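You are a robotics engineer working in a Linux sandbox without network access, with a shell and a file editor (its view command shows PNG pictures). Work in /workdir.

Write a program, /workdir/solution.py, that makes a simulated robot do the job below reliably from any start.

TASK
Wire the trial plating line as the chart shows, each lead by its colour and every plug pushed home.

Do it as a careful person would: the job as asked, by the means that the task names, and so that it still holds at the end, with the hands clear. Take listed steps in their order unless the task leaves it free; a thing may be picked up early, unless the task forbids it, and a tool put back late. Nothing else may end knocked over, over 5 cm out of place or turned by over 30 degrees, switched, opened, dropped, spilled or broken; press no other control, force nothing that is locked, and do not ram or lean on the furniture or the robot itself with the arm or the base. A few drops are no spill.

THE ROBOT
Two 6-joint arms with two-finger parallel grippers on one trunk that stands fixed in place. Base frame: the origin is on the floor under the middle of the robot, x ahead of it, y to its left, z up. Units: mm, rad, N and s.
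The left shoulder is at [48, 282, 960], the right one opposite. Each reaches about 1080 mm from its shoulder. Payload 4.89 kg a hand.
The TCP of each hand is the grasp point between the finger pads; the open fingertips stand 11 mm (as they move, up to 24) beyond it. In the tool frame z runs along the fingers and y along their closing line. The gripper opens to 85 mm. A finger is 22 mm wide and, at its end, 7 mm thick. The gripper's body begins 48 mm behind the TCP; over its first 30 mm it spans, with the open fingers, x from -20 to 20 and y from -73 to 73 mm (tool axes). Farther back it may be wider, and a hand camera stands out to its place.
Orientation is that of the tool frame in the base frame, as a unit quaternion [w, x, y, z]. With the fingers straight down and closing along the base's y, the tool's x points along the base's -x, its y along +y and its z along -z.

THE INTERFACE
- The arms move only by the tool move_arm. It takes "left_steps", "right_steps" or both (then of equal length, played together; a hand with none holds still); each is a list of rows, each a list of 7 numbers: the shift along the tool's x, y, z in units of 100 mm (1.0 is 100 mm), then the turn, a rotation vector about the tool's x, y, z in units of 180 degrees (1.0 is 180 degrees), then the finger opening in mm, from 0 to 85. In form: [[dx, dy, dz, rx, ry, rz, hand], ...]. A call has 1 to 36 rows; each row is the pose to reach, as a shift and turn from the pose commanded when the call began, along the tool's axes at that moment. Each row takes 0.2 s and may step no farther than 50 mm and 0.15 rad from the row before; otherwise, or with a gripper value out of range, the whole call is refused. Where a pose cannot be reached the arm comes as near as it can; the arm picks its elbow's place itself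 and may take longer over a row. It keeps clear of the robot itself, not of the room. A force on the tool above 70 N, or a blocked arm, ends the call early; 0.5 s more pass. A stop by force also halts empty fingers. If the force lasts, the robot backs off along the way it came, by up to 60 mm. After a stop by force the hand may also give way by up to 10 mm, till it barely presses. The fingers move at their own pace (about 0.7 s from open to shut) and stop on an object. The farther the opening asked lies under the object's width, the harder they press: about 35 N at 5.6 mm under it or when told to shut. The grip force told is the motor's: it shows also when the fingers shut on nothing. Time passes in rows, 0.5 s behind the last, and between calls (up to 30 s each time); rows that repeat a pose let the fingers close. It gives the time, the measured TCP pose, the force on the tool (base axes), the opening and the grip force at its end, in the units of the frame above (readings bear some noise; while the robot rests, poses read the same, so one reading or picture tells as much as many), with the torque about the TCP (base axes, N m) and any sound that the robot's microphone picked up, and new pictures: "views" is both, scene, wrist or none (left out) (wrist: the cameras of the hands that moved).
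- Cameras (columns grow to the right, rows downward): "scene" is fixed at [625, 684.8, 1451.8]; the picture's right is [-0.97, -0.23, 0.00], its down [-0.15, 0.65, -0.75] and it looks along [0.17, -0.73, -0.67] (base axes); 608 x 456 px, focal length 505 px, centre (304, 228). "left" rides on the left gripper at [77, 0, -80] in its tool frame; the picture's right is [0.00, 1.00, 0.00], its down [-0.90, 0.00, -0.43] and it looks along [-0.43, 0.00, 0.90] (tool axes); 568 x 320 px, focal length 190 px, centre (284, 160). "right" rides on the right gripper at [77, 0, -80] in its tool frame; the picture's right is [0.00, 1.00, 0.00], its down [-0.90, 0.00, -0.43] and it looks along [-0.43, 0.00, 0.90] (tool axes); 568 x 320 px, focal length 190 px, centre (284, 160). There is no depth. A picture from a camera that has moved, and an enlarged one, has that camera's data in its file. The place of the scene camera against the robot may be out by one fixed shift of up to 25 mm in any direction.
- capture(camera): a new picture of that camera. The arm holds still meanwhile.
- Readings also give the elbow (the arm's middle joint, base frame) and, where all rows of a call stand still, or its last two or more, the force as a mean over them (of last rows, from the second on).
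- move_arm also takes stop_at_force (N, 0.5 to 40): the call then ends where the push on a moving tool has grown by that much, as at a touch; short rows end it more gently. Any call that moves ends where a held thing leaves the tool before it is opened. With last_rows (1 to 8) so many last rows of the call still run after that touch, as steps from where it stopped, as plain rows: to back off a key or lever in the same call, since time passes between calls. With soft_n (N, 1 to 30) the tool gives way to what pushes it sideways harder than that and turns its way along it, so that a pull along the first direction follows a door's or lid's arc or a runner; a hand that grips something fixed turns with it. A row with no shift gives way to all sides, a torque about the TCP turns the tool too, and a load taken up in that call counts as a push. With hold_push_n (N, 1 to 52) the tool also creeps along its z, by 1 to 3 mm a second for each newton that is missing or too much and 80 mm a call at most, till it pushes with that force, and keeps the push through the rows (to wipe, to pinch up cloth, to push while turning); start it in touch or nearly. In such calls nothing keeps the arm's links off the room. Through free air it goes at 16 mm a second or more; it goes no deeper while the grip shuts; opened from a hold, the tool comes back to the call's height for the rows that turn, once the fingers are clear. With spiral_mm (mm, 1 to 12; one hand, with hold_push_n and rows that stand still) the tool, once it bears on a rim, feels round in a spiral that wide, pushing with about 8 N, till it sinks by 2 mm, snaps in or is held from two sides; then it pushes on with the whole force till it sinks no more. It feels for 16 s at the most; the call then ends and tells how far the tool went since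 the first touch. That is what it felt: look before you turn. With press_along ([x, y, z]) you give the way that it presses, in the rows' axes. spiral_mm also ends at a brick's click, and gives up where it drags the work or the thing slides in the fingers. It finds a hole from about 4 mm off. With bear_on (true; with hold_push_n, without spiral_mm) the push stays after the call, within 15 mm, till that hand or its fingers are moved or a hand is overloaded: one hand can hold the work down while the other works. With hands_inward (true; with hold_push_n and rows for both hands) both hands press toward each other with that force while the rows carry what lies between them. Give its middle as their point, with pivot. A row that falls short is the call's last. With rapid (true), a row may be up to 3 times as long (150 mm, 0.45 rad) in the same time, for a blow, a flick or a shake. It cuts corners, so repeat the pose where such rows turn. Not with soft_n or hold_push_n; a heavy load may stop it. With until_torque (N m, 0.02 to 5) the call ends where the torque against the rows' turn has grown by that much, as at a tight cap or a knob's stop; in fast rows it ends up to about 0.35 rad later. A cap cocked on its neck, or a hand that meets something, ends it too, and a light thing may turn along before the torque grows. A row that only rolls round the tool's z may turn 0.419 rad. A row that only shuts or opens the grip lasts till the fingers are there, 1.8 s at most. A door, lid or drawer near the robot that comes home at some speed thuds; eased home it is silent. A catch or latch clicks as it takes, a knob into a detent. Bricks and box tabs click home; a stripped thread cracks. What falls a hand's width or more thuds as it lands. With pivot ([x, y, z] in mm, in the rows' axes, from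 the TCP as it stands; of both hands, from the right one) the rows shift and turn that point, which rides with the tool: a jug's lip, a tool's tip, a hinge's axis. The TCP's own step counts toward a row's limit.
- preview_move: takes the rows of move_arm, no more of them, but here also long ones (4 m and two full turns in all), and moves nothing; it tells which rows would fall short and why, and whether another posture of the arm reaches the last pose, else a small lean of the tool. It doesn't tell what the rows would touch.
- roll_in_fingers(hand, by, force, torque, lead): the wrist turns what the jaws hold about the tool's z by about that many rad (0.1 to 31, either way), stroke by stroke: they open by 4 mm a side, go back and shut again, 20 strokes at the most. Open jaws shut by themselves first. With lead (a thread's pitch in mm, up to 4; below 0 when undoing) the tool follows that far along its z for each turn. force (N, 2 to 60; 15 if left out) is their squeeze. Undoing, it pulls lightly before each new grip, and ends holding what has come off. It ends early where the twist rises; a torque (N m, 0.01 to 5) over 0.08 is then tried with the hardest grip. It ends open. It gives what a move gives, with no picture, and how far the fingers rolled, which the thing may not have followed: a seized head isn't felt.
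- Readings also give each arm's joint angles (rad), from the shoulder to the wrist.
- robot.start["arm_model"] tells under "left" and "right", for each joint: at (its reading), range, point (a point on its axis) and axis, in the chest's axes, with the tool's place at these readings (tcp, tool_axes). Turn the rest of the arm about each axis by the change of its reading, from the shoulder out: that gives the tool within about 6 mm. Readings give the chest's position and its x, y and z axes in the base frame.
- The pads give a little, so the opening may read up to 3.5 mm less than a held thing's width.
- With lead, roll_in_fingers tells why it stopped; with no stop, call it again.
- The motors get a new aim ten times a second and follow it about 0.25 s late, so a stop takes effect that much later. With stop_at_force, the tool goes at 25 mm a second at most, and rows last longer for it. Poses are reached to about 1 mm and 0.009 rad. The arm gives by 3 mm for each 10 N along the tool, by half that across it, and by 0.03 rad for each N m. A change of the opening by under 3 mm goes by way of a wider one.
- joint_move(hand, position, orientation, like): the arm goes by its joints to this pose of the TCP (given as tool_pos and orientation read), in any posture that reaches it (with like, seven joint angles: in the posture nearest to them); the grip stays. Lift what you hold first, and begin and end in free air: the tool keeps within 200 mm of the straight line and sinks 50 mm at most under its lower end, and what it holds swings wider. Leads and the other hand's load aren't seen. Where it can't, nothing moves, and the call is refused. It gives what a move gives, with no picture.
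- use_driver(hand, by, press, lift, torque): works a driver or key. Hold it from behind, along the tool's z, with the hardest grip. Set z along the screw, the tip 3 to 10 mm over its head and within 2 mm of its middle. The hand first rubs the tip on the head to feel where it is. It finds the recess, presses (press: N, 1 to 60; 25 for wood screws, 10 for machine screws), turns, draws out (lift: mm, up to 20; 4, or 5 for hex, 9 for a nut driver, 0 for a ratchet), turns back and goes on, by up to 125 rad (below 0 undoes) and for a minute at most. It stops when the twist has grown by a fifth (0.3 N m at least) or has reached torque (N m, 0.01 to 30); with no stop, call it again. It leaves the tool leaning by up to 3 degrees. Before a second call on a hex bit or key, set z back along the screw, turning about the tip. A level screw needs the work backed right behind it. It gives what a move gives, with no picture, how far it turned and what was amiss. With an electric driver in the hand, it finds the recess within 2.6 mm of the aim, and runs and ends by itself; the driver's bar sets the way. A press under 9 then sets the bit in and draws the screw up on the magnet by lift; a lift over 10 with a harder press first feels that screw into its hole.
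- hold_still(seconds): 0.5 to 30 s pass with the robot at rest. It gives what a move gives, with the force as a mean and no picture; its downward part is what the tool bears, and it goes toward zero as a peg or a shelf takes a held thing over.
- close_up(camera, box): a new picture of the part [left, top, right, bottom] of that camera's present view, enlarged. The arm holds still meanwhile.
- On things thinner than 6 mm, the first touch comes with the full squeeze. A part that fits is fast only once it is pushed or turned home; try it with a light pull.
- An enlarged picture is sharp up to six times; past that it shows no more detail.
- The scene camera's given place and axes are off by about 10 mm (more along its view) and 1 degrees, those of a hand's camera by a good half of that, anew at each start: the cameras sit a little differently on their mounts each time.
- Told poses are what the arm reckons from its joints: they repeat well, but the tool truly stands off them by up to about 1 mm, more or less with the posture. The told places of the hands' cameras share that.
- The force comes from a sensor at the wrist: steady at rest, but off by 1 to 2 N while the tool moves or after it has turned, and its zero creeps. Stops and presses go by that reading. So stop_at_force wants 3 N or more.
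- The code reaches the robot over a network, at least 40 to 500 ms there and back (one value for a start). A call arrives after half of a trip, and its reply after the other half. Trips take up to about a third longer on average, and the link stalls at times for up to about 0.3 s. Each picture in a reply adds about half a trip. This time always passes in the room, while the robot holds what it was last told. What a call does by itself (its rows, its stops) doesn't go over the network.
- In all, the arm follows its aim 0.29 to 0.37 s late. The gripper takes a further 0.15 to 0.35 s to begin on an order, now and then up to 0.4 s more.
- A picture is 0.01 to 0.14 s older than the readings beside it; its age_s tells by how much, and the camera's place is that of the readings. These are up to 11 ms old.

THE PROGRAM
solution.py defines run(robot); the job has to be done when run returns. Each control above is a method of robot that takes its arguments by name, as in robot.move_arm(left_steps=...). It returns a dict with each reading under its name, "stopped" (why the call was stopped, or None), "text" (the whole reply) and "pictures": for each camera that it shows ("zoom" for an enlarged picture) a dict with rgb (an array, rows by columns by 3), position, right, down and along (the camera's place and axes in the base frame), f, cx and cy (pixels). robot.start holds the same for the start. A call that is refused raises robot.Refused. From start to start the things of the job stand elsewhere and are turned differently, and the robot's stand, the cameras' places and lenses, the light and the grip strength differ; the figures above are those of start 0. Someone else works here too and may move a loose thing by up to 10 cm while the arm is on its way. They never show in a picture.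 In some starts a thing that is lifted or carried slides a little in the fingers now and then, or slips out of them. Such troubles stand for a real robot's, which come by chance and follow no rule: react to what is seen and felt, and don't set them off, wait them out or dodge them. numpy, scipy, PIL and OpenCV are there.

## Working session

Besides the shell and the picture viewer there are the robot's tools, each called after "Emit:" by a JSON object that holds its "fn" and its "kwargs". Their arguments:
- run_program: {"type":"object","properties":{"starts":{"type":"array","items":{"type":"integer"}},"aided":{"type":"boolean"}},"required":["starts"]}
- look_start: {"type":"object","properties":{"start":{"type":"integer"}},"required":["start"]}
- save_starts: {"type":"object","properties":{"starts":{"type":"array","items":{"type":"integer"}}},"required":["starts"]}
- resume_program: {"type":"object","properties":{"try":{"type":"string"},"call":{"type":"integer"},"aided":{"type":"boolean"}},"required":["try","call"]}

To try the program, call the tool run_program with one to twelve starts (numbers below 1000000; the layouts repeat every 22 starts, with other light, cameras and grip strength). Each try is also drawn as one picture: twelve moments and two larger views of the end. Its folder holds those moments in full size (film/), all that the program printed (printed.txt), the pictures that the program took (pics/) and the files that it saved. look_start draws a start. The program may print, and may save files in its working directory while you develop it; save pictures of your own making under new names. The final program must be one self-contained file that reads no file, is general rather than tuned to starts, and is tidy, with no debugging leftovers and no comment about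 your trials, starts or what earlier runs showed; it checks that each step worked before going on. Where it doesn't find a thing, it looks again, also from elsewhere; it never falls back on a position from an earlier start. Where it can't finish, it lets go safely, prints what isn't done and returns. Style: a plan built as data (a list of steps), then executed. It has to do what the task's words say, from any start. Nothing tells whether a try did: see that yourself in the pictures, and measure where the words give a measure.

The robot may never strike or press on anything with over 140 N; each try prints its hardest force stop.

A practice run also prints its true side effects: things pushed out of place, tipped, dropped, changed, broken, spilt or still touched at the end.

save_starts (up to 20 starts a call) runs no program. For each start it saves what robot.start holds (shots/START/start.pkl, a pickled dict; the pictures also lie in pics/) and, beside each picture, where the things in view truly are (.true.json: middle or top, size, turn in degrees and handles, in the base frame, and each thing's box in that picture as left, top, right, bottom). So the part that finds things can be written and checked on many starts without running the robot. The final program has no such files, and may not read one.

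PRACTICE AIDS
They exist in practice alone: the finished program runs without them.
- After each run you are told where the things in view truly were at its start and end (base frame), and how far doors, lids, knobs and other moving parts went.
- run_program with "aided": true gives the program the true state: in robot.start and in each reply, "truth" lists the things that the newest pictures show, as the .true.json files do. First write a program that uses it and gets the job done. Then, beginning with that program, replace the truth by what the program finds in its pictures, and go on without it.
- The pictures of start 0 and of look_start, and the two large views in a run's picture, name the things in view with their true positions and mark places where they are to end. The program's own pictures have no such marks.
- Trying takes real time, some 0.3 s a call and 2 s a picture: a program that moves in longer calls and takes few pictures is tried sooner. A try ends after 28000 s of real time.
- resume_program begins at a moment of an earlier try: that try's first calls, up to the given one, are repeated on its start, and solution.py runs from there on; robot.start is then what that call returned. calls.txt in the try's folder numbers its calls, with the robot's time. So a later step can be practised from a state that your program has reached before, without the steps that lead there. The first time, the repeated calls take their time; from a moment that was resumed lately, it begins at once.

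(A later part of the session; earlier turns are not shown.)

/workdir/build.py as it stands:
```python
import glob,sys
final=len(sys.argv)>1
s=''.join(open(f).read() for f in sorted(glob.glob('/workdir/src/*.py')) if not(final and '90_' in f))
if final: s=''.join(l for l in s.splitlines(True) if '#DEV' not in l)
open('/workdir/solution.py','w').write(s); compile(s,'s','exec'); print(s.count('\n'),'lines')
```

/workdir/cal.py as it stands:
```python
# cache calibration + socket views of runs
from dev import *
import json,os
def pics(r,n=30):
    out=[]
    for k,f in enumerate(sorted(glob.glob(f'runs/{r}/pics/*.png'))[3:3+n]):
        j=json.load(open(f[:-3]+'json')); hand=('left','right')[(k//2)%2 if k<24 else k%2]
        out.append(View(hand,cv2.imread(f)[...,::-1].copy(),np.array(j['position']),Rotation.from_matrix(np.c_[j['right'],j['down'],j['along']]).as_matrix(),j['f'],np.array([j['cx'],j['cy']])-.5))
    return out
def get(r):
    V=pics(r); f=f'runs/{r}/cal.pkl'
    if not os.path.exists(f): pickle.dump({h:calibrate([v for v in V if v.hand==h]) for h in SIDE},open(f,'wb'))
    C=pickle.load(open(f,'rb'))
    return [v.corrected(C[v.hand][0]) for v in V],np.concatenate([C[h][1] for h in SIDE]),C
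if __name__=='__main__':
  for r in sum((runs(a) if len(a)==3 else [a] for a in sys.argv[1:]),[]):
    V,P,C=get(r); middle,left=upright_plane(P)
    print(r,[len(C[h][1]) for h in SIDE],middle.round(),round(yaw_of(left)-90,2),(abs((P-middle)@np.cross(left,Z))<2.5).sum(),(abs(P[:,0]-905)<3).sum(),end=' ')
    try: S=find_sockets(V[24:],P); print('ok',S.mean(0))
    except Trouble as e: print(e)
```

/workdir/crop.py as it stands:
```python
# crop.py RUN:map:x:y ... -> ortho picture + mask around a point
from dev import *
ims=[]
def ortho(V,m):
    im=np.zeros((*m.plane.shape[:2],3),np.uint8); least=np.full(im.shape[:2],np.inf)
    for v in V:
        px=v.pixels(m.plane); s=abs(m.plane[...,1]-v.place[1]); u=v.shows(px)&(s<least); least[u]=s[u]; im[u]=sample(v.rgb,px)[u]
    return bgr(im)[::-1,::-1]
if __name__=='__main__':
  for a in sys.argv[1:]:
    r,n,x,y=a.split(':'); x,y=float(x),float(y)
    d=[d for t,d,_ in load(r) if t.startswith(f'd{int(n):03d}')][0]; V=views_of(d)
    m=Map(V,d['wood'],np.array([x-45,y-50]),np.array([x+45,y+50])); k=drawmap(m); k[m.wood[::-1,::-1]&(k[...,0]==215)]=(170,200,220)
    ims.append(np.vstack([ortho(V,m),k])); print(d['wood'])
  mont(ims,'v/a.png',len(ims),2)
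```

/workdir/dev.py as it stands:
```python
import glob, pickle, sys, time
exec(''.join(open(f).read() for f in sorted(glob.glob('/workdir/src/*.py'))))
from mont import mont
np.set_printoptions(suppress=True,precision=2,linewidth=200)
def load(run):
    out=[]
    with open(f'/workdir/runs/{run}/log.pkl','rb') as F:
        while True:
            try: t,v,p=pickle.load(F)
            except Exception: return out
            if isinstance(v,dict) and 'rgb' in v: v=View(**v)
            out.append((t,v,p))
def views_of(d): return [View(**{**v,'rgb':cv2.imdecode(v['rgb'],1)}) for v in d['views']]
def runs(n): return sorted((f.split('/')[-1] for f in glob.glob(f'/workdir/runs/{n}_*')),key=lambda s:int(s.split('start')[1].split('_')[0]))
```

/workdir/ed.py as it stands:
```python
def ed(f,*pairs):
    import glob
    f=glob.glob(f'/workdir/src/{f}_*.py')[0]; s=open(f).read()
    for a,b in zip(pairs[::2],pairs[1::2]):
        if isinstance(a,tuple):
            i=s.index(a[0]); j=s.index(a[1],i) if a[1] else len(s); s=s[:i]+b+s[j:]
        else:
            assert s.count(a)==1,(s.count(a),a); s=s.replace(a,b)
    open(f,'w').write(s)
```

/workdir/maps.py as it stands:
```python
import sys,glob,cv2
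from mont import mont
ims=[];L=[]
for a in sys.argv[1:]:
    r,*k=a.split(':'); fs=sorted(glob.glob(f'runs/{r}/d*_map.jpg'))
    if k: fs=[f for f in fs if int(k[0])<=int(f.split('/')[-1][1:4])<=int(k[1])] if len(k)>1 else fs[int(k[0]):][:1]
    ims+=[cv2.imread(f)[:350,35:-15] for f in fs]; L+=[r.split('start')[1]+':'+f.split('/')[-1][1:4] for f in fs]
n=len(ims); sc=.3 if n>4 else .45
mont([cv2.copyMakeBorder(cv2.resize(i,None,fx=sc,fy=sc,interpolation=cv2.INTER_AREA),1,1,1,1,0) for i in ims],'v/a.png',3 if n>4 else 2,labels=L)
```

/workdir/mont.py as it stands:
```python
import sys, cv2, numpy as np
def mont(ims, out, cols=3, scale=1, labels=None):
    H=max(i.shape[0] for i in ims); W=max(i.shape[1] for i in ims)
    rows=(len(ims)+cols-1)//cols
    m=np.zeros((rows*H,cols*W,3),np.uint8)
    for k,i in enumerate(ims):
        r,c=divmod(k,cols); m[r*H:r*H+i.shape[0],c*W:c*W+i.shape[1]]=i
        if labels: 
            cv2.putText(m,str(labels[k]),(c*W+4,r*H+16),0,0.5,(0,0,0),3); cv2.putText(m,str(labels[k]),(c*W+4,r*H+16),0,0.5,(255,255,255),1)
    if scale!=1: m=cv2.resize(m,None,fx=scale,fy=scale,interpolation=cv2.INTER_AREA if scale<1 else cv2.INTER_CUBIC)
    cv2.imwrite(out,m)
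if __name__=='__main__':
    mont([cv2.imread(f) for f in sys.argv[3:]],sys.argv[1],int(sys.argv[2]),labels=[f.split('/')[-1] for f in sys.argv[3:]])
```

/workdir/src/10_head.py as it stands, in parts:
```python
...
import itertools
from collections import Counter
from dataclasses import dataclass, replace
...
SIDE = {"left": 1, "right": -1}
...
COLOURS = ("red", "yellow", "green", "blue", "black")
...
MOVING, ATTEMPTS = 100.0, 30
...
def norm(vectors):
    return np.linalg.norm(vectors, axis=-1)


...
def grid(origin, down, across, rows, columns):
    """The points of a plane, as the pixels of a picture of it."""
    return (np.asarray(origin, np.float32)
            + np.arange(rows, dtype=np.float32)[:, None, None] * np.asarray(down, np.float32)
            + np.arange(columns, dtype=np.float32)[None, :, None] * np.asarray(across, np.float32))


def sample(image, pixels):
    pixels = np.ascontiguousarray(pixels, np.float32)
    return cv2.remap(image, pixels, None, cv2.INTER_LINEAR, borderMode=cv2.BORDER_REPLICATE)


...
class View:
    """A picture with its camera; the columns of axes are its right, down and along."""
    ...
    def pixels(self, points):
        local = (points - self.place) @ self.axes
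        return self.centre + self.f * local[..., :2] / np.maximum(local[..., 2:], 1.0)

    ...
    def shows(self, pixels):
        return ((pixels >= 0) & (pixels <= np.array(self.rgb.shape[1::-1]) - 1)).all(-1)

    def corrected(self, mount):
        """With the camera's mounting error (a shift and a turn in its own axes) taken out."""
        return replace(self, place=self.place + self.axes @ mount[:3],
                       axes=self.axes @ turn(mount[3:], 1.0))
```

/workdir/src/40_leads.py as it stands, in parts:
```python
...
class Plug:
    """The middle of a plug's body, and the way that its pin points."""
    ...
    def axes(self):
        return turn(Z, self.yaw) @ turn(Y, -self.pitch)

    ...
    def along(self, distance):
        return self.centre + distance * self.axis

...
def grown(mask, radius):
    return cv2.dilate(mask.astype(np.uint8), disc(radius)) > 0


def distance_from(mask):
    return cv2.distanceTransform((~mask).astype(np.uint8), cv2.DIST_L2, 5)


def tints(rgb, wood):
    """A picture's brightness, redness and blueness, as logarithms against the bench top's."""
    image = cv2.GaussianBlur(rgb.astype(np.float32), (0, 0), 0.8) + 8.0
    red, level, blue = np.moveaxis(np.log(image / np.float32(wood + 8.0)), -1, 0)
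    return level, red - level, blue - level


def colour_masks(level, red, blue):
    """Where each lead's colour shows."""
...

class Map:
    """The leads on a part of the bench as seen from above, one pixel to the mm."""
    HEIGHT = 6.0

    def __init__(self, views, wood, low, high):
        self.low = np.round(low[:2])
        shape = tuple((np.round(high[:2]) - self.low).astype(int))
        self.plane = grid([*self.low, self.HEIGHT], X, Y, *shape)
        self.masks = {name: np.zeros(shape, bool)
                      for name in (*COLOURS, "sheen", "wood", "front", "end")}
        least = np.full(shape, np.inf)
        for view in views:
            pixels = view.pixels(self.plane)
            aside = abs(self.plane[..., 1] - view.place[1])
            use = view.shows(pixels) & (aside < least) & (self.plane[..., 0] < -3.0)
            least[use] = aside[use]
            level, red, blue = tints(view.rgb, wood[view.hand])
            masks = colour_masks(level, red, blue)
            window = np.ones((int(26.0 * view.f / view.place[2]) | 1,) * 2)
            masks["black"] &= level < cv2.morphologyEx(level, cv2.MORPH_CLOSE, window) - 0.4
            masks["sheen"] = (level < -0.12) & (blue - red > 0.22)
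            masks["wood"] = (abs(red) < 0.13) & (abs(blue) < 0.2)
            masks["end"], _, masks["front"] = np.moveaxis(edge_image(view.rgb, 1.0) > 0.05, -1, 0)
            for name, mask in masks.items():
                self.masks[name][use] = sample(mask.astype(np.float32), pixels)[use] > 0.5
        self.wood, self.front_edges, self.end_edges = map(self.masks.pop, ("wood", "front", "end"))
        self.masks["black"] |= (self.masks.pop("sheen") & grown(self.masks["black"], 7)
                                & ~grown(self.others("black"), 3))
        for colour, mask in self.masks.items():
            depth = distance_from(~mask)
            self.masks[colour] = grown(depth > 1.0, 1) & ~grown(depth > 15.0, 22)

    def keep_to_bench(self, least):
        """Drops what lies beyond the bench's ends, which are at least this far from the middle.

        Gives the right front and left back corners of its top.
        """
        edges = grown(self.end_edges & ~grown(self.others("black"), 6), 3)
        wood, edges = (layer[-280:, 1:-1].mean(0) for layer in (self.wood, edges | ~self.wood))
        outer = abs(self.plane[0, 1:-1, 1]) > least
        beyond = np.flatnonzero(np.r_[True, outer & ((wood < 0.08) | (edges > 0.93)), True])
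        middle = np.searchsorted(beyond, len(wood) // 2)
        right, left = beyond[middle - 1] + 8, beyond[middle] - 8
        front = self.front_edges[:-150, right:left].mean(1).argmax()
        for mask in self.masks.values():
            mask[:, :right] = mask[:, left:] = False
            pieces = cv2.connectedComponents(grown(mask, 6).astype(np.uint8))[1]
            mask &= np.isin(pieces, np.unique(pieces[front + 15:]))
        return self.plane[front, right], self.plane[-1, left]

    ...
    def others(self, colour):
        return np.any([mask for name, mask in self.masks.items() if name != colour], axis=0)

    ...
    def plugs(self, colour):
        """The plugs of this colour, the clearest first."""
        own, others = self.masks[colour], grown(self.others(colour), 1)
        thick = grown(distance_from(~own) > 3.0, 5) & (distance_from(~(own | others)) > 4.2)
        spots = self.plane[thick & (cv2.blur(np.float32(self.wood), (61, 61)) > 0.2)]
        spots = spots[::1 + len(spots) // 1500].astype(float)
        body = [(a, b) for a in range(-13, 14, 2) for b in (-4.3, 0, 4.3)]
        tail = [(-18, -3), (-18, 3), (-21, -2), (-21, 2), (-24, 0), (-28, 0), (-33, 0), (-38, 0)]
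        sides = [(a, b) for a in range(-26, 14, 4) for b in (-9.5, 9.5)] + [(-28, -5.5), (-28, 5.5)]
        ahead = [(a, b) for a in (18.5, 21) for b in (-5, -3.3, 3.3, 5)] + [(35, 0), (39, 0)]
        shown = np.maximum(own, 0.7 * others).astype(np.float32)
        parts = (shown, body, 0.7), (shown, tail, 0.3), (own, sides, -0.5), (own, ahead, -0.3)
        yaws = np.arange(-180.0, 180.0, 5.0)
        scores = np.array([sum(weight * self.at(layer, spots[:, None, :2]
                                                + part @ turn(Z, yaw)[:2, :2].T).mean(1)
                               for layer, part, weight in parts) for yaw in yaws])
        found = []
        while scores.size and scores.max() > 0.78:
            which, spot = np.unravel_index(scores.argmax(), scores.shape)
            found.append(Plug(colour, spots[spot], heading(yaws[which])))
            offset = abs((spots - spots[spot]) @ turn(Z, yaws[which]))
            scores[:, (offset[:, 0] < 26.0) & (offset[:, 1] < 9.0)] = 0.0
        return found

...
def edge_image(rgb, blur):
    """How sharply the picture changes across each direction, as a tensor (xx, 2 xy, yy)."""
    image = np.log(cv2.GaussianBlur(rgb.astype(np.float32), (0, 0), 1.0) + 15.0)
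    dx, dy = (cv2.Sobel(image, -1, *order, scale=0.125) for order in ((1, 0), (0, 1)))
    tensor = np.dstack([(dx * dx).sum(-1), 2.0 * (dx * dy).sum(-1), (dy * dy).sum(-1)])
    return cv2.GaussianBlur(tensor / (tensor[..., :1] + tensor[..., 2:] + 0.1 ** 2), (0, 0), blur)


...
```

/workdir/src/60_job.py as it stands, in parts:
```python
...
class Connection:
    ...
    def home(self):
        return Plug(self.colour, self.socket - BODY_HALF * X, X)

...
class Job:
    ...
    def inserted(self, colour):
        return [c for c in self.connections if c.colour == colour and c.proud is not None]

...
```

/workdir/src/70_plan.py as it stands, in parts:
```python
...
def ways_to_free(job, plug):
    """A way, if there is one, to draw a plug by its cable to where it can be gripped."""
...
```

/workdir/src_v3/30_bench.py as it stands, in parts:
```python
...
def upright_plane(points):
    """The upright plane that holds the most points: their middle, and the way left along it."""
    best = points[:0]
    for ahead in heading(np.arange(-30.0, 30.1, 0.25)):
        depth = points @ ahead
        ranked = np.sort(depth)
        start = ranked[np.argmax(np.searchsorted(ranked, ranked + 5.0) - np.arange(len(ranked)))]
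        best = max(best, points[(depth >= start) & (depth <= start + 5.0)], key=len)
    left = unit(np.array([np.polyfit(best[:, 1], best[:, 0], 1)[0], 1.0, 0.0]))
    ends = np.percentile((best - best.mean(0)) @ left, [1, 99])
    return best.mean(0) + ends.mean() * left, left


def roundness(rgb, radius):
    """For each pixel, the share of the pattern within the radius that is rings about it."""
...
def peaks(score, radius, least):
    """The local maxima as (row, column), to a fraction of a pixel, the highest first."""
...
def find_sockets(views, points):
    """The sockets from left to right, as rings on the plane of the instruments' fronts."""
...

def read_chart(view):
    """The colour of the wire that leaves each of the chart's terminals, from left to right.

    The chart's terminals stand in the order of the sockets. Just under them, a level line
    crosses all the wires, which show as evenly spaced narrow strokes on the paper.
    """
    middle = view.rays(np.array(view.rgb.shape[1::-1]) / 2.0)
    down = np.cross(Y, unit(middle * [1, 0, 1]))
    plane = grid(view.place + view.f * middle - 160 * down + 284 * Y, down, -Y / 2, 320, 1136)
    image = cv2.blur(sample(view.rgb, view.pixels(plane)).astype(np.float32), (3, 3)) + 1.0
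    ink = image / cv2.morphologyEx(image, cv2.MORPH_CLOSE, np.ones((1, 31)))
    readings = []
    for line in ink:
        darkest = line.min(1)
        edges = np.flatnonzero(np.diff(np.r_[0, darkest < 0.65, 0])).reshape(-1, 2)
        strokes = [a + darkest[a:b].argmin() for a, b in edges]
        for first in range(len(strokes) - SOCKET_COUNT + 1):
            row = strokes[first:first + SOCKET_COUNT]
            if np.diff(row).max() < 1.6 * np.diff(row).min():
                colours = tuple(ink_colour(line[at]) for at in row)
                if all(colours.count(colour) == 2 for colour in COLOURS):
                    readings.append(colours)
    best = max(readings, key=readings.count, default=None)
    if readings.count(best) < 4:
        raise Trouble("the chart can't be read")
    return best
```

View /workdir/v/a.png

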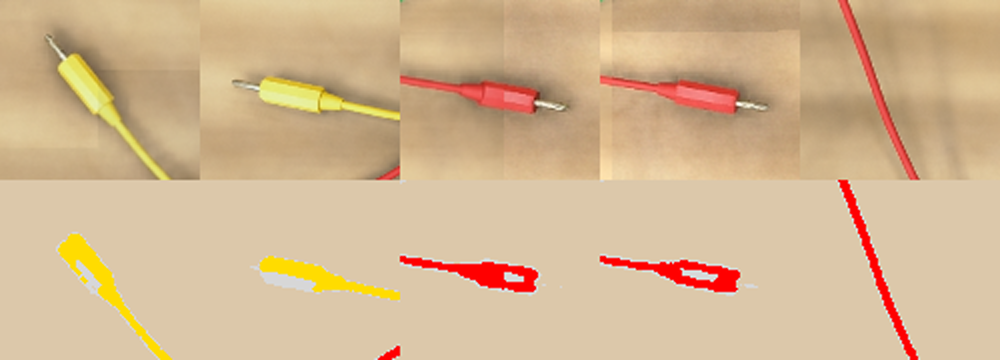

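```bash
cd /workdir && export OPENBLAS_NUM_THREADS=1 && cat t19.py; cat > t26.py <<'E'
from dev import *
score={'red':lambda l,r,b:r,'green':lambda l,r,b:-r,'blue':lambda l,r,b:b,'yellow':lambda l,r,b:-(b+.8*r),'black':lambda l,r,b:-l}
for r in runs('012')+runs('013')+runs('015'):
    try: L=load(r)
    except Exception: continue
    S={c:[] for c in COLOURS}; W=[]; last=None
    for t,d,_ in L:
        if 'map' in t: last=d
        if 'pick' in t:
            p=Plug(**d['plug']); V=views_of(d)[:1]; M=views_of(last)
            pts=p.centre+grid([-12,-4,3],X,Y,22,9)@p.axes.T
            V+=[min((v for v in M if v.shows(v.pixels(p.centre))),key=lambda v:abs(v.place[1]-p.centre[1]))]
            for v in V:
                T=np.dstack(tints(v.rgb,d['wood'][v.hand])); s=sample(T,v.pixels(pts)).reshape(-1,3); k=score[p.colour](*s.T)
                i=np.argsort(k)[len(k)//12]; S[p.colour].append((k[i],*s[i]))
                w=sample(T,v.pixels(p.centre+grid([-24,-24,-6],2*X,2*Y,25,25))).reshape(-1,3); W.append([np.percentile(score[c](*w.T),60) for c in COLOURS[:4]])
    print(r[:3]+r[9:],*[c[0]+str(np.array(min(S[c]),float)) for c in COLOURS if S[c]],np.max(W,0))
E
python3 t26.py
```

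```text
from dev import *
for r in runs(sys.argv[1]):
    o={}
    for t,d,_ in load(r):
        if not t.endswith('map'): continue
        m=Map(views_of(d),d['wood'],np.array([-390.,-640]),np.array([0.,640])); m.keep_to_bench(473)
        for c in COLOURS:
            e=sum(k['colour']==c and k['proud'] is None for k in d['conn'])
            if e and (c=='black' or len(sys.argv)>2):
                n=len(m.plugs(c))
                if n!=e: o.setdefault(c,[]).append(f'{int(t[1:4])}{[p.centre[:2].astype(int).tolist() for p in m.plugs(c)[e:]] if n>e else "-"*(e-n)}')
    print(r,*[c+':'+' '.join(v[:6]) for c,v in o.items()],flush=True)
0128 r[ 0.59 -0.39  0.59  0.28] y[ 0.74  0.41 -0.11 -0.65] g[ 0.65 -0.08 -0.65 -0.23] b[ 0.8  -0.09 -0.45  0.8 ] b[ 0.54 -0.54 -0.17  0.32] [0.03 0.03 0.03 0.06]
0129 r[ 0.44 -0.31  0.44  0.27] y[ 0.85  0.29 -0.09 -0.78] g[ 0.47 -0.41 -0.47 -0.2 ] b[ 0.82 -0.12 -0.45  0.82] b[ 0.52 -0.52 -0.16  0.32] [0.04 0.02 0.44 0.82]
01210 r[ 0.68 -0.47  0.68  0.29] y[ 0.67  0.31 -0.03 -0.65] g[ 0.84  0.12 -0.84 -0.16] b[ 0.85 -0.18 -0.47  0.85] b[ 0.64 -0.64 -0.17  0.33] [0.03 0.03 0.02 0.08]
01211 r[ 0.8  -0.58  0.8   0.22] y[ 0.63  0.37 -0.09 -0.56] g[ 0.87  0.21 -0.87 -0.16] b[ 0.78 -0.14 -0.42  0.78] b[ 0.63 -0.63 -0.15  0.32] [0.04 0.04 0.03 0.06]
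01215 r[ 0.58 -0.39  0.58  0.28] y[ 0.43  0.38 -0.17 -0.29] g[ 0.8   0.15 -0.8  -0.12] b[ 0.82 -0.16 -0.58  0.82] b[ 0.53 -0.53 -0.16  0.31] [0.03 0.03 0.03 0.06]
01216 r[ 0.54 -0.47  0.54  0.24] y[ 0.35  0.25 -0.15 -0.23] g[ 0.56 -0.1  -0.56 -0.21] b[ 0.65  0.03 -0.34  0.65] b[ 0.53 -0.53 -0.15  0.28] [0.02 0.02 0.03 0.04]
01227 r[ 0.72 -0.41  0.72  0.26] y[ 0.79  0.34 -0.06 -0.74] g[ 0.65 -0.14 -0.65 -0.23] b[ 0.91 -0.14 -0.55  0.91] b[ 0.62 -0.62 -0.16  0.32] [0.05 0.2  0.18 0.09]
01236 r[ 0.66 -0.33  0.66  0.27] y[ 0.57  0.04 -0.02 -0.56] g[ 0.45 -0.06 -0.45 -0.21] b[ 0.89 -0.13 -0.49  0.89] b[ 0.58 -0.58 -0.17  0.31] [0.04 0.02 0.02 0.04]
01318 r[ 0.84 -0.65  0.84  0.22] y[ 0.52  0.22 -0.02 -0.5 ] g[ 0.78  0.11 -0.78 -0.13] b[ 0.92 -0.38 -0.52  0.92] b[ 0.52 -0.52 -0.16  0.31] [0.04 0.03 0.03 0.1 ]
01319 r[ 0.65 -0.42  0.65  0.24] y[ 0.75  0.26 -0.14 -0.64] g[ 0.83 -0.1  -0.83 -0.28] b[ 0.75 -0.11 -0.47  0.75] b[ 0.46 -0.46 -0.17  0.31] [0.03 0.03 0.03 0.08]
01320 r[ 0.63 -0.33  0.63  0.28] y[ 0.85  0.23 -0.03 -0.82] g[ 0.84  0.11 -0.84 -0.15] b[ 0.93 -0.29 -0.58  0.93] b[ 0.23 -0.23 -0.16  0.33] [0.04 0.03 0.01 0.05]
01321 r[ 0.65 -0.38  0.65  0.26] y[ 0.55  0.35 -0.1  -0.46] g[ 0.85  0.07 -0.85 -0.23] b[ 0.79 -0.08 -0.43  0.79] b[ 0.44 -0.44 -0.18  0.32] [0.04 0.02 0.03 0.08]
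01334 r[ 0.49 -0.28  0.49  0.28] y[ 0.39  0.44 -0.17 -0.25] g[ 0.83  0.24 -0.83 -0.14] b[ 0.73  0.03 -0.38  0.73] b[ 0.14 -0.14 -0.17  0.31] [0.04 0.04 0.03 0.1 ]
01335 r[ 0.71 -0.53  0.71  0.23] y[ 0.64  0.33 -0.18 -0.5 ] g[ 0.88  0.02 -0.88 -0.18] b[ 0.72 -0.11 -0.4   0.72] b[ 0.75 -0.75 -0.17  0.29] [0.03 0.05 0.35 0.72]
015110 r[ 0.72 -0.54  0.72  0.24] y[ 0.38  0.27 -0.16 -0.25] g[ 0.9  -0.11 -0.9  -0.28] b[ 0.69 -0.16 -0.43  0.69] b[ 0.46 -0.46 -0.16  0.31] [0.04 0.04 0.04 0.11]
015111 r[ 0.79 -0.58  0.79  0.24] y[ 0.71  0.3  -0.08 -0.65] g[ 0.82  0.11 -0.82 -0.14] b[ 0.75 -0.01 -0.4   0.75] b[ 0.62 -0.62 -0.17  0.32] [0.03 0.03 0.15 0.5 ]
015112 r[ 0.67 -0.5   0.67  0.27] y[ 0.81  0.36 -0.06 -0.76] g[ 0.87  0.06 -0.87 -0.27] b[ 0.76 -0.04 -0.37  0.76] b[ 0.7  -0.7  -0.15  0.28] [0.03 0.03 0.09 0.06]
015113 r[ 0.79 -0.54  0.79  0.25] y[ 0.65  0.28 -0.05 -0.61] g[ 0.86  0.15 -0.86 -0.16] b[ 0.81 -0.04 -0.41  0.81] b[ 0.68 -0.68 -0.16  0.32] [0.04 0.69 0.58 0.08]
015114 r[ 0.73 -0.37  0.73  0.25] y[ 1.06 -0.01  0.02 -1.08] g[ 0.85  0.19 -0.85 -0.14] b[ 0.84 -0.22 -0.45  0.84] b[ 0.71 -0.71 -0.17  0.33] [0.04 0.03 0.03 0.06]
015116 r[ 0.77 -0.42  0.77  0.24] y[ 0.78  0.31 -0.05 -0.74] g[ 0.71  0.34 -0.71 -0.07] b[ 0.86 -0.14 -0.52  0.86] b[ 0.29 -0.29 -0.16  0.32] [0.05 0.03 0.08 0.29]
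015122 r[ 0.74 -0.63  0.74  0.25] y[ 0.61  0.33 -0.21 -0.44] g[ 0.83  0.19 -0.83 -0.12] b[ 0.8  -0.07 -0.48  0.8 ] b[ 0.35 -0.35 -0.12  0.24] [0.33 0.03 0.04 0.05]
015123 r[ 0.82 -0.66  0.82  0.26] y[ 0.59  0.35 -0.07 -0.53] g[ 0.83  0.06 -0.83 -0.14] b[ 0.79 -0.08 -0.4   0.79] b[ 0.52 -0.52 -0.17  0.32] [0.04 0.29 0.27 0.1 ]
015127 r[ 0.81 -0.75  0.81  0.25] y[ 0.49  0.3  -0.14 -0.37] g[ 0.89 -0.05 -0.89 -0.25] b[ 0.75 -0.02 -0.52  0.75] b[ 0.68 -0.68 -0.16  0.28] [0.03 0.03 0.27 0.64]
015130 r[ 0.59 -0.24  0.59  0.27] y[ 0.89  0.3  -0.06 -0.84] g[ 0.58  0.29 -0.58  0.01] b[ 0.93 -0.26 -0.57  0.93] b[ 0.27 -0.27 -0.16  0.32] [0.04 0.03 0.02 0.06]
```

```bash
cd /workdir && export OPENBLAS_NUM_THREADS=1 && cat > t27.py <<'E'
# plug scores on all logged maps: the weakest expected and the strongest extra
import glob,sys,pickle
src=''.join(open(f).read() for f in sorted(glob.glob('/workdir/src/*.py')))
from dev import load,runs
exec(src.replace('scores.max() > 0.78','scores.max() > 0.55').replace('            offset = abs((spots','            found[-1].score=scores.max()\n            offset = abs((spots'))
out=[]
for r in sum((runs(a) for a in sys.argv[2:]),[]):
    try: L=load(r)
    except Exception: continue
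    for t,d,_ in L:
        if not t.endswith('map'): continue
        V=[View(**{**v,'rgb':cv2.imdecode(v['rgb'],1)}) for v in d['views']]
        m=Map(V,d['wood'],np.array([-390.,-640]),np.array([0.,640])); m.keep_to_bench(473)
        for c in COLOURS:
            e=sum(k['colour']==c and k['proud'] is None for k in d['conn'])
            if e: out.append((r,int(t[1:4]),c,e,[(round(float(p.score),2),*p.centre[:2].astype(int).tolist(),int(p.yaw)) for p in m.plugs(c) if not(p.centre[0]>-25 and e==1)]))
pickle.dump(out,open(sys.argv[1],'wb'))
E
cat > t28.py <<'E'
import pickle,sys,numpy as np
o=sum((pickle.load(open(f,'rb')) for f in sys.argv[1:]),[])
for c in ('red','yellow','green','blue','black'):
    T=sorted(((p[e-1] if len(p)>=e else (0,)),r,n) for r,n,k,e,p in o if k==c); F=sorted(((p[e],r,n) for r,n,k,e,p in o if k==c and len(p)>e),reverse=True)
    print(c,len(T),np.percentile([t[0][0] for t in T],[1,3,10,50]).round(2),'missed',sum(t[0][0]<=.78 for t in T),'false',sum(t[0][0]>.78 for t in F))
    seen=set(); s=''
    for t in T:
        if t[0][0]<.83 and t[1] not in seen: seen.add(t[1]); s+=f' {t[1]}:{t[2]}{t[0]}'.replace(', ',',')
    print('   low',s[:520]); print('   false',*F[:2])
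E
time (python3 t27.py a0.pkl 012 010 & python3 t27.py a1.pkl 015 013; wait); python3 t28.py a0.pkl a1.pkl
```

```text
red 285 [0.75 0.95 1.   1.  ] missed 4 false 0
   low  015_start114:17(0,) 015_start110:41(0.71,-243,7,85)
   false ((0.69, -273, 326, 119), '015_start110', 29)
yellow 212 [0.   0.65 0.95 1.  ] missed 9 false 3
   low  010_start36:1(0,) 012_start36:1(0,) 015_start110:28(0.61,-167,426,35) 012_start16:15(0.82,-183,497,59)
   false ((0.87, -231, 204, 119), '013_start21', 11) ((0.84, -224, 199, -55), '015_start127', 9)
green 395 [0.   0.   0.95 1.  ] missed 26 false 0
   low  010_start17:11(0,) 013_start18:1(0,) 013_start35:1(0,) 015_start112:5(0,) 015_start123:1(0.61,-10,455,-29) 012_start15:1(0.64,-13,274,-25) 012_start27:22(0.71,-223,219,-70) 012_start36:1(0.76,-14,446,-29) 010_start36:1(0.77,-14,446,-29) 013_start19:13(0.78,-264,299,95)
   false
blue 319 [0.77 0.79 1.   1.  ] missed 7 false 1
   low  013_start35:31(0.75,-16,-437,20)
   false ((0.81, -238, 227, 105), '013_start21', 32)
black 380 [0.   0.93 0.98 1.  ] missed 6 false 0
   low  010_start4:1(0,) 015_start112:18(0,) 015_start114:1(0,) 012_start27:32(0.75,-230,113,-50) 013_start21:32(0.79,-234,192,-75)
   false ((0.77, -239, 164, 105), '015_start112', 17) ((0.7, -152, 13, 14), '010_start17', 9)
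real	5m56.339s
user	10m29.182s
sys	0m21.481s
```

```bash
cd /workdir && export OPENBLAS_NUM_THREADS=1 && python3 - <<'E'
from ed import ed
ed(40,'''class Map:
''','''def sheen_masks(level, red, blue):
    """Where each lead's colour may show, washed out by its gloss."""
    return {"red": red > 0.24,
            "green": (red < -0.27) & (blue < 0.15),
            "blue": blue > 0.45,
            "yellow": blue + 0.8 * red < -0.16,
            "black": (level < -0.12) & (blue - red > 0.22)}


class Map:
''',('        self.masks = {name: np.zeros','    def keep_to_bench'),'''        layers = defaultdict(lambda: np.zeros(shape, bool))
        least = np.full(shape, np.inf)
        for view in views:
            pixels = view.pixels(self.plane)
            aside = abs(self.plane[..., 1] - view.place[1])
            use = view.shows(pixels) & (aside < least) & (self.plane[..., 0] < -3.0)
            least[use] = aside[use]
            for name, mask in self.layers_of(view, wood[view.hand]).items():
                layers[name][use] = sample(mask.astype(np.float32), pixels)[use] > 0.5
        self.wood, self.front_edges, self.end_edges = itemgetter("wood", "front", "end")(layers)
        self.masks = {colour: layers[colour] for colour in COLOURS}
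        for colour, mask in self.masks.items():
            mask |= (~grown(~layers["sheen", colour], 1) & grown(mask, 7)
                     & ~grown(self.others(colour), 3))
            depth = distance_from(~mask)
            self.masks[colour] = grown(depth > 1.0, 1) & ~grown(depth > 15.0, 22)

    @staticmethod
    def layers_of(view, wood):
        """Where a picture shows each lead, the bench top, and edges along and across the bench."""
        level, red, blue = tints(view.rgb, wood)
        layers = colour_masks(level, red, blue)
        window = np.ones((int(26.0 * view.f / view.place[2]) | 1,) * 2)
        layers["black"] &= level < cv2.morphologyEx(level, cv2.MORPH_CLOSE, window) - 0.4
        for colour, mask in sheen_masks(level, red, blue).items():
            layers["sheen", colour] = mask
        layers["wood"] = (abs(red) < 0.13) & (abs(blue) < 0.2)
        layers["end"], _, layers["front"] = np.moveaxis(edge_image(view.rgb, 1.0) > 0.05, -1, 0)
        return layers

''')
ed(10,'from collections import Counter','from collections import Counter, defaultdict')
E
python3 crop.py 015_start110:27:-180:418 015_start110:30:-250:432 015_start110:43:-240:0 013_start21:11:-231:204 015_start127:9:-224:199 013_start21:32:-236:210 012_start27:22:-223:219 012_start27:32:-230:113 >/dev/null; python3 - <<'E'
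import cv2
a=cv2.imread('v/a.png'); cv2.imwrite('v/b.png',cv2.resize(a,None,fx=.75,fy=.75,interpolation=cv2.INTER_AREA))
E
python3 maps.py 015_start114:17:17 012_start36:1:1 015_start112:5:5 015_start112:17:18 015_start114:1:1
```

```text
(no output)
```

View /workdir/v/b.png

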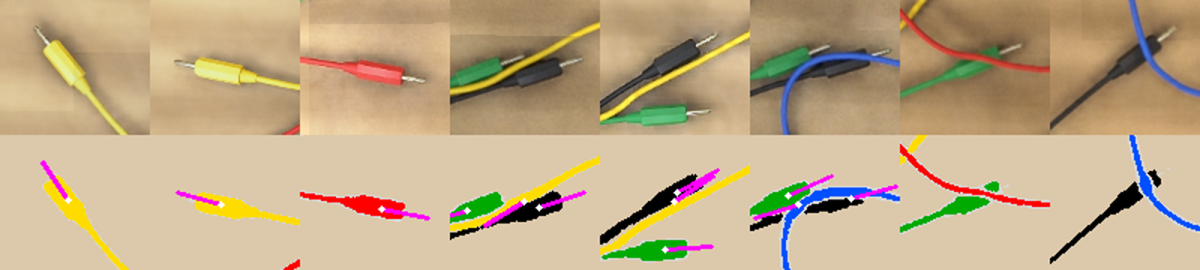

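View /workdir/v/a.png

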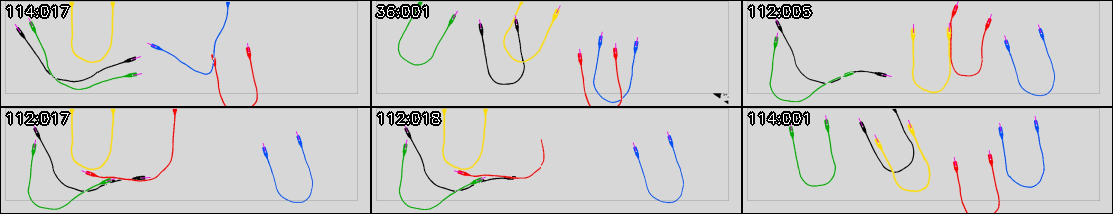

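```bash
cd /workdir && export OPENBLAS_NUM_THREADS=1 && python3 - <<'E'
from ed import ed
ed(70,'''        ways += [way for plug in plugs for way in ways_to_free(job, plug)]
''','''        ways += [(cost + 1.5 * MOVING * (rank == missing), steps) for rank, plug in enumerate(plugs)
                 for cost, steps in ways_to_free(job, plug)]
''','''    known = [plug.centre for plug in job.loose[colour]] + [c.socket for c in job.inserted(colour)]
''','''    known = [plug.centre for plug in job.loose[colour]]
    known += [c.home.along(at) for c in job.inserted(colour) for at in (0.0, -50.0)]
''')
E
python3 build.py; (python3 t27.py a0.pkl 012 010 & python3 t27.py a1.pkl 015 013; wait); python3 t28.py a0.pkl a1.pkl | grep -v "  false" | cut -c1-200
```

```text
1705 lines
red 285 [0.96 0.98 1.   1.  ] missed 1 false 0
   low  015_start114:17(0,)
yellow 212 [0.   0.94 1.   1.  ] missed 6 false 3
   low  010_start36:1(0,) 012_start36:1(0,)
green 395 [0.   0.   0.95 1.  ] missed 26 false 0
   low  010_start17:11(0,) 013_start18:1(0,) 013_start35:1(0,) 015_start112:5(0,) 015_start123:1(0.61,-10,455,-29) 012_start15:1(0.64,-13,274,-25) 012_start27:22(0.71,-223,219,-70) 012_start36:1(0.76,
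blue 319 [0.77 0.79 1.   1.  ] missed 6 false 1
   low  013_start35:31(0.75,-16,-437,20)
black 380 [0.   0.93 0.98 1.  ] missed 6 false 0
   low  010_start4:1(0,) 015_start112:18(0,) 015_start114:1(0,) 012_start27:32(0.75,-230,113,-50) 013_start21:32(0.79,-234,192,-75)
```

```bash
cd /workdir && export OPENBLAS_NUM_THREADS=1 && cat > t29.py <<'E'
from cal import *
src=open('src/30_bench.py').read(); exec(src[src.index('def read_chart'):].replace('return best','return Counter(readings).most_common(2)'))
for r in sum((runs(a) for a in sys.argv[1:]),[]):
    V,P,C=get(r); middle,left=upright_plane(P); scale=.6; S=find_sockets(V[24:],P); best=np.zeros(10); false=0
    for view in V[24:]:
        corner = middle + ((view.place - middle) @ left + 180.0) * left + 100.0 * Z
        pixels = view.pixels(grid(corner, -scale * Z, -scale * left, 330, 600))
        score = roundness(cv2.GaussianBlur(sample(view.rgb, pixels), (0, 0), 0.8),20)
        for row,column in peaks(score*(view.shows(pixels - 15) & view.shows(pixels + 15)),12,.2):
            p=corner - scale * (row * Z + column * left); s=score[round(row),round(column)]; k=norm(S-p).argmin()
            if norm(S[k]-p)<6: best[k]=max(best[k],s)
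            elif abs(p[2]-S[k,2])<7: false=max(false,s)
    v=replace(pics(r,31)[30],hand='right').corrected(C['right'][0])
    try: ch=[n for _,n in read_chart(v)]
    except Exception as e: ch='-'
    print(r[9:],'%.2f/%.2f'%(best.min(),false),min(len(C[h][1]) for h in SIDE),ch,end='; ',flush=True)
E
(python3 t29.py 012 010 > o1 & python3 t29.py 013 015 > o2; wait); cat o1 o2
```

```text
8 0.83/0.38 962 [16]; 9 0.82/0.44 817 [16]; 10 0.84/0.35 880 [16]; 11 0.83/0.32 669 [17]; 15 0.84/0.32 1166 [17]; 16 0.79/0.33 637 [17]; 27 0.79/0.35 744 [17]; 36 0.81/0.37 668 [16]; 3 0.81/0.40 831 [16]; 4 0.80/0.44 893 [16]; 6 0.83/0.32 884 [15]; 17 0.82/0.30 880 [16]; 22 0.78/0.30 1005 [15]; 36 0.81/0.27 707 [16]; 18 0.78/0.31 971 [16]; 19 0.82/0.32 878 [17]; 20 0.74/0.32 480 [17]; 21 0.84/0.34 1198 [16]; 34 0.81/0.30 689 [17]; 35 0.78/0.35 641 [17]; 110 0.81/0.31 619 [17]; 111 0.84/0.31 1059 [17]; 112 0.84/0.30 1068 [14]; 113 0.84/0.55 907 [15]; 114 0.81/0.39 694 [16]; 116 0.83/0.27 966 [17]; 117 0.82/0.34 1282 -; 122 0.81/0.34 792 [16]; 123 0.79/0.28 709 [16]; 127 0.80/0.31 759 [16]; 130 0.83/0.34 797 [16]; 
```

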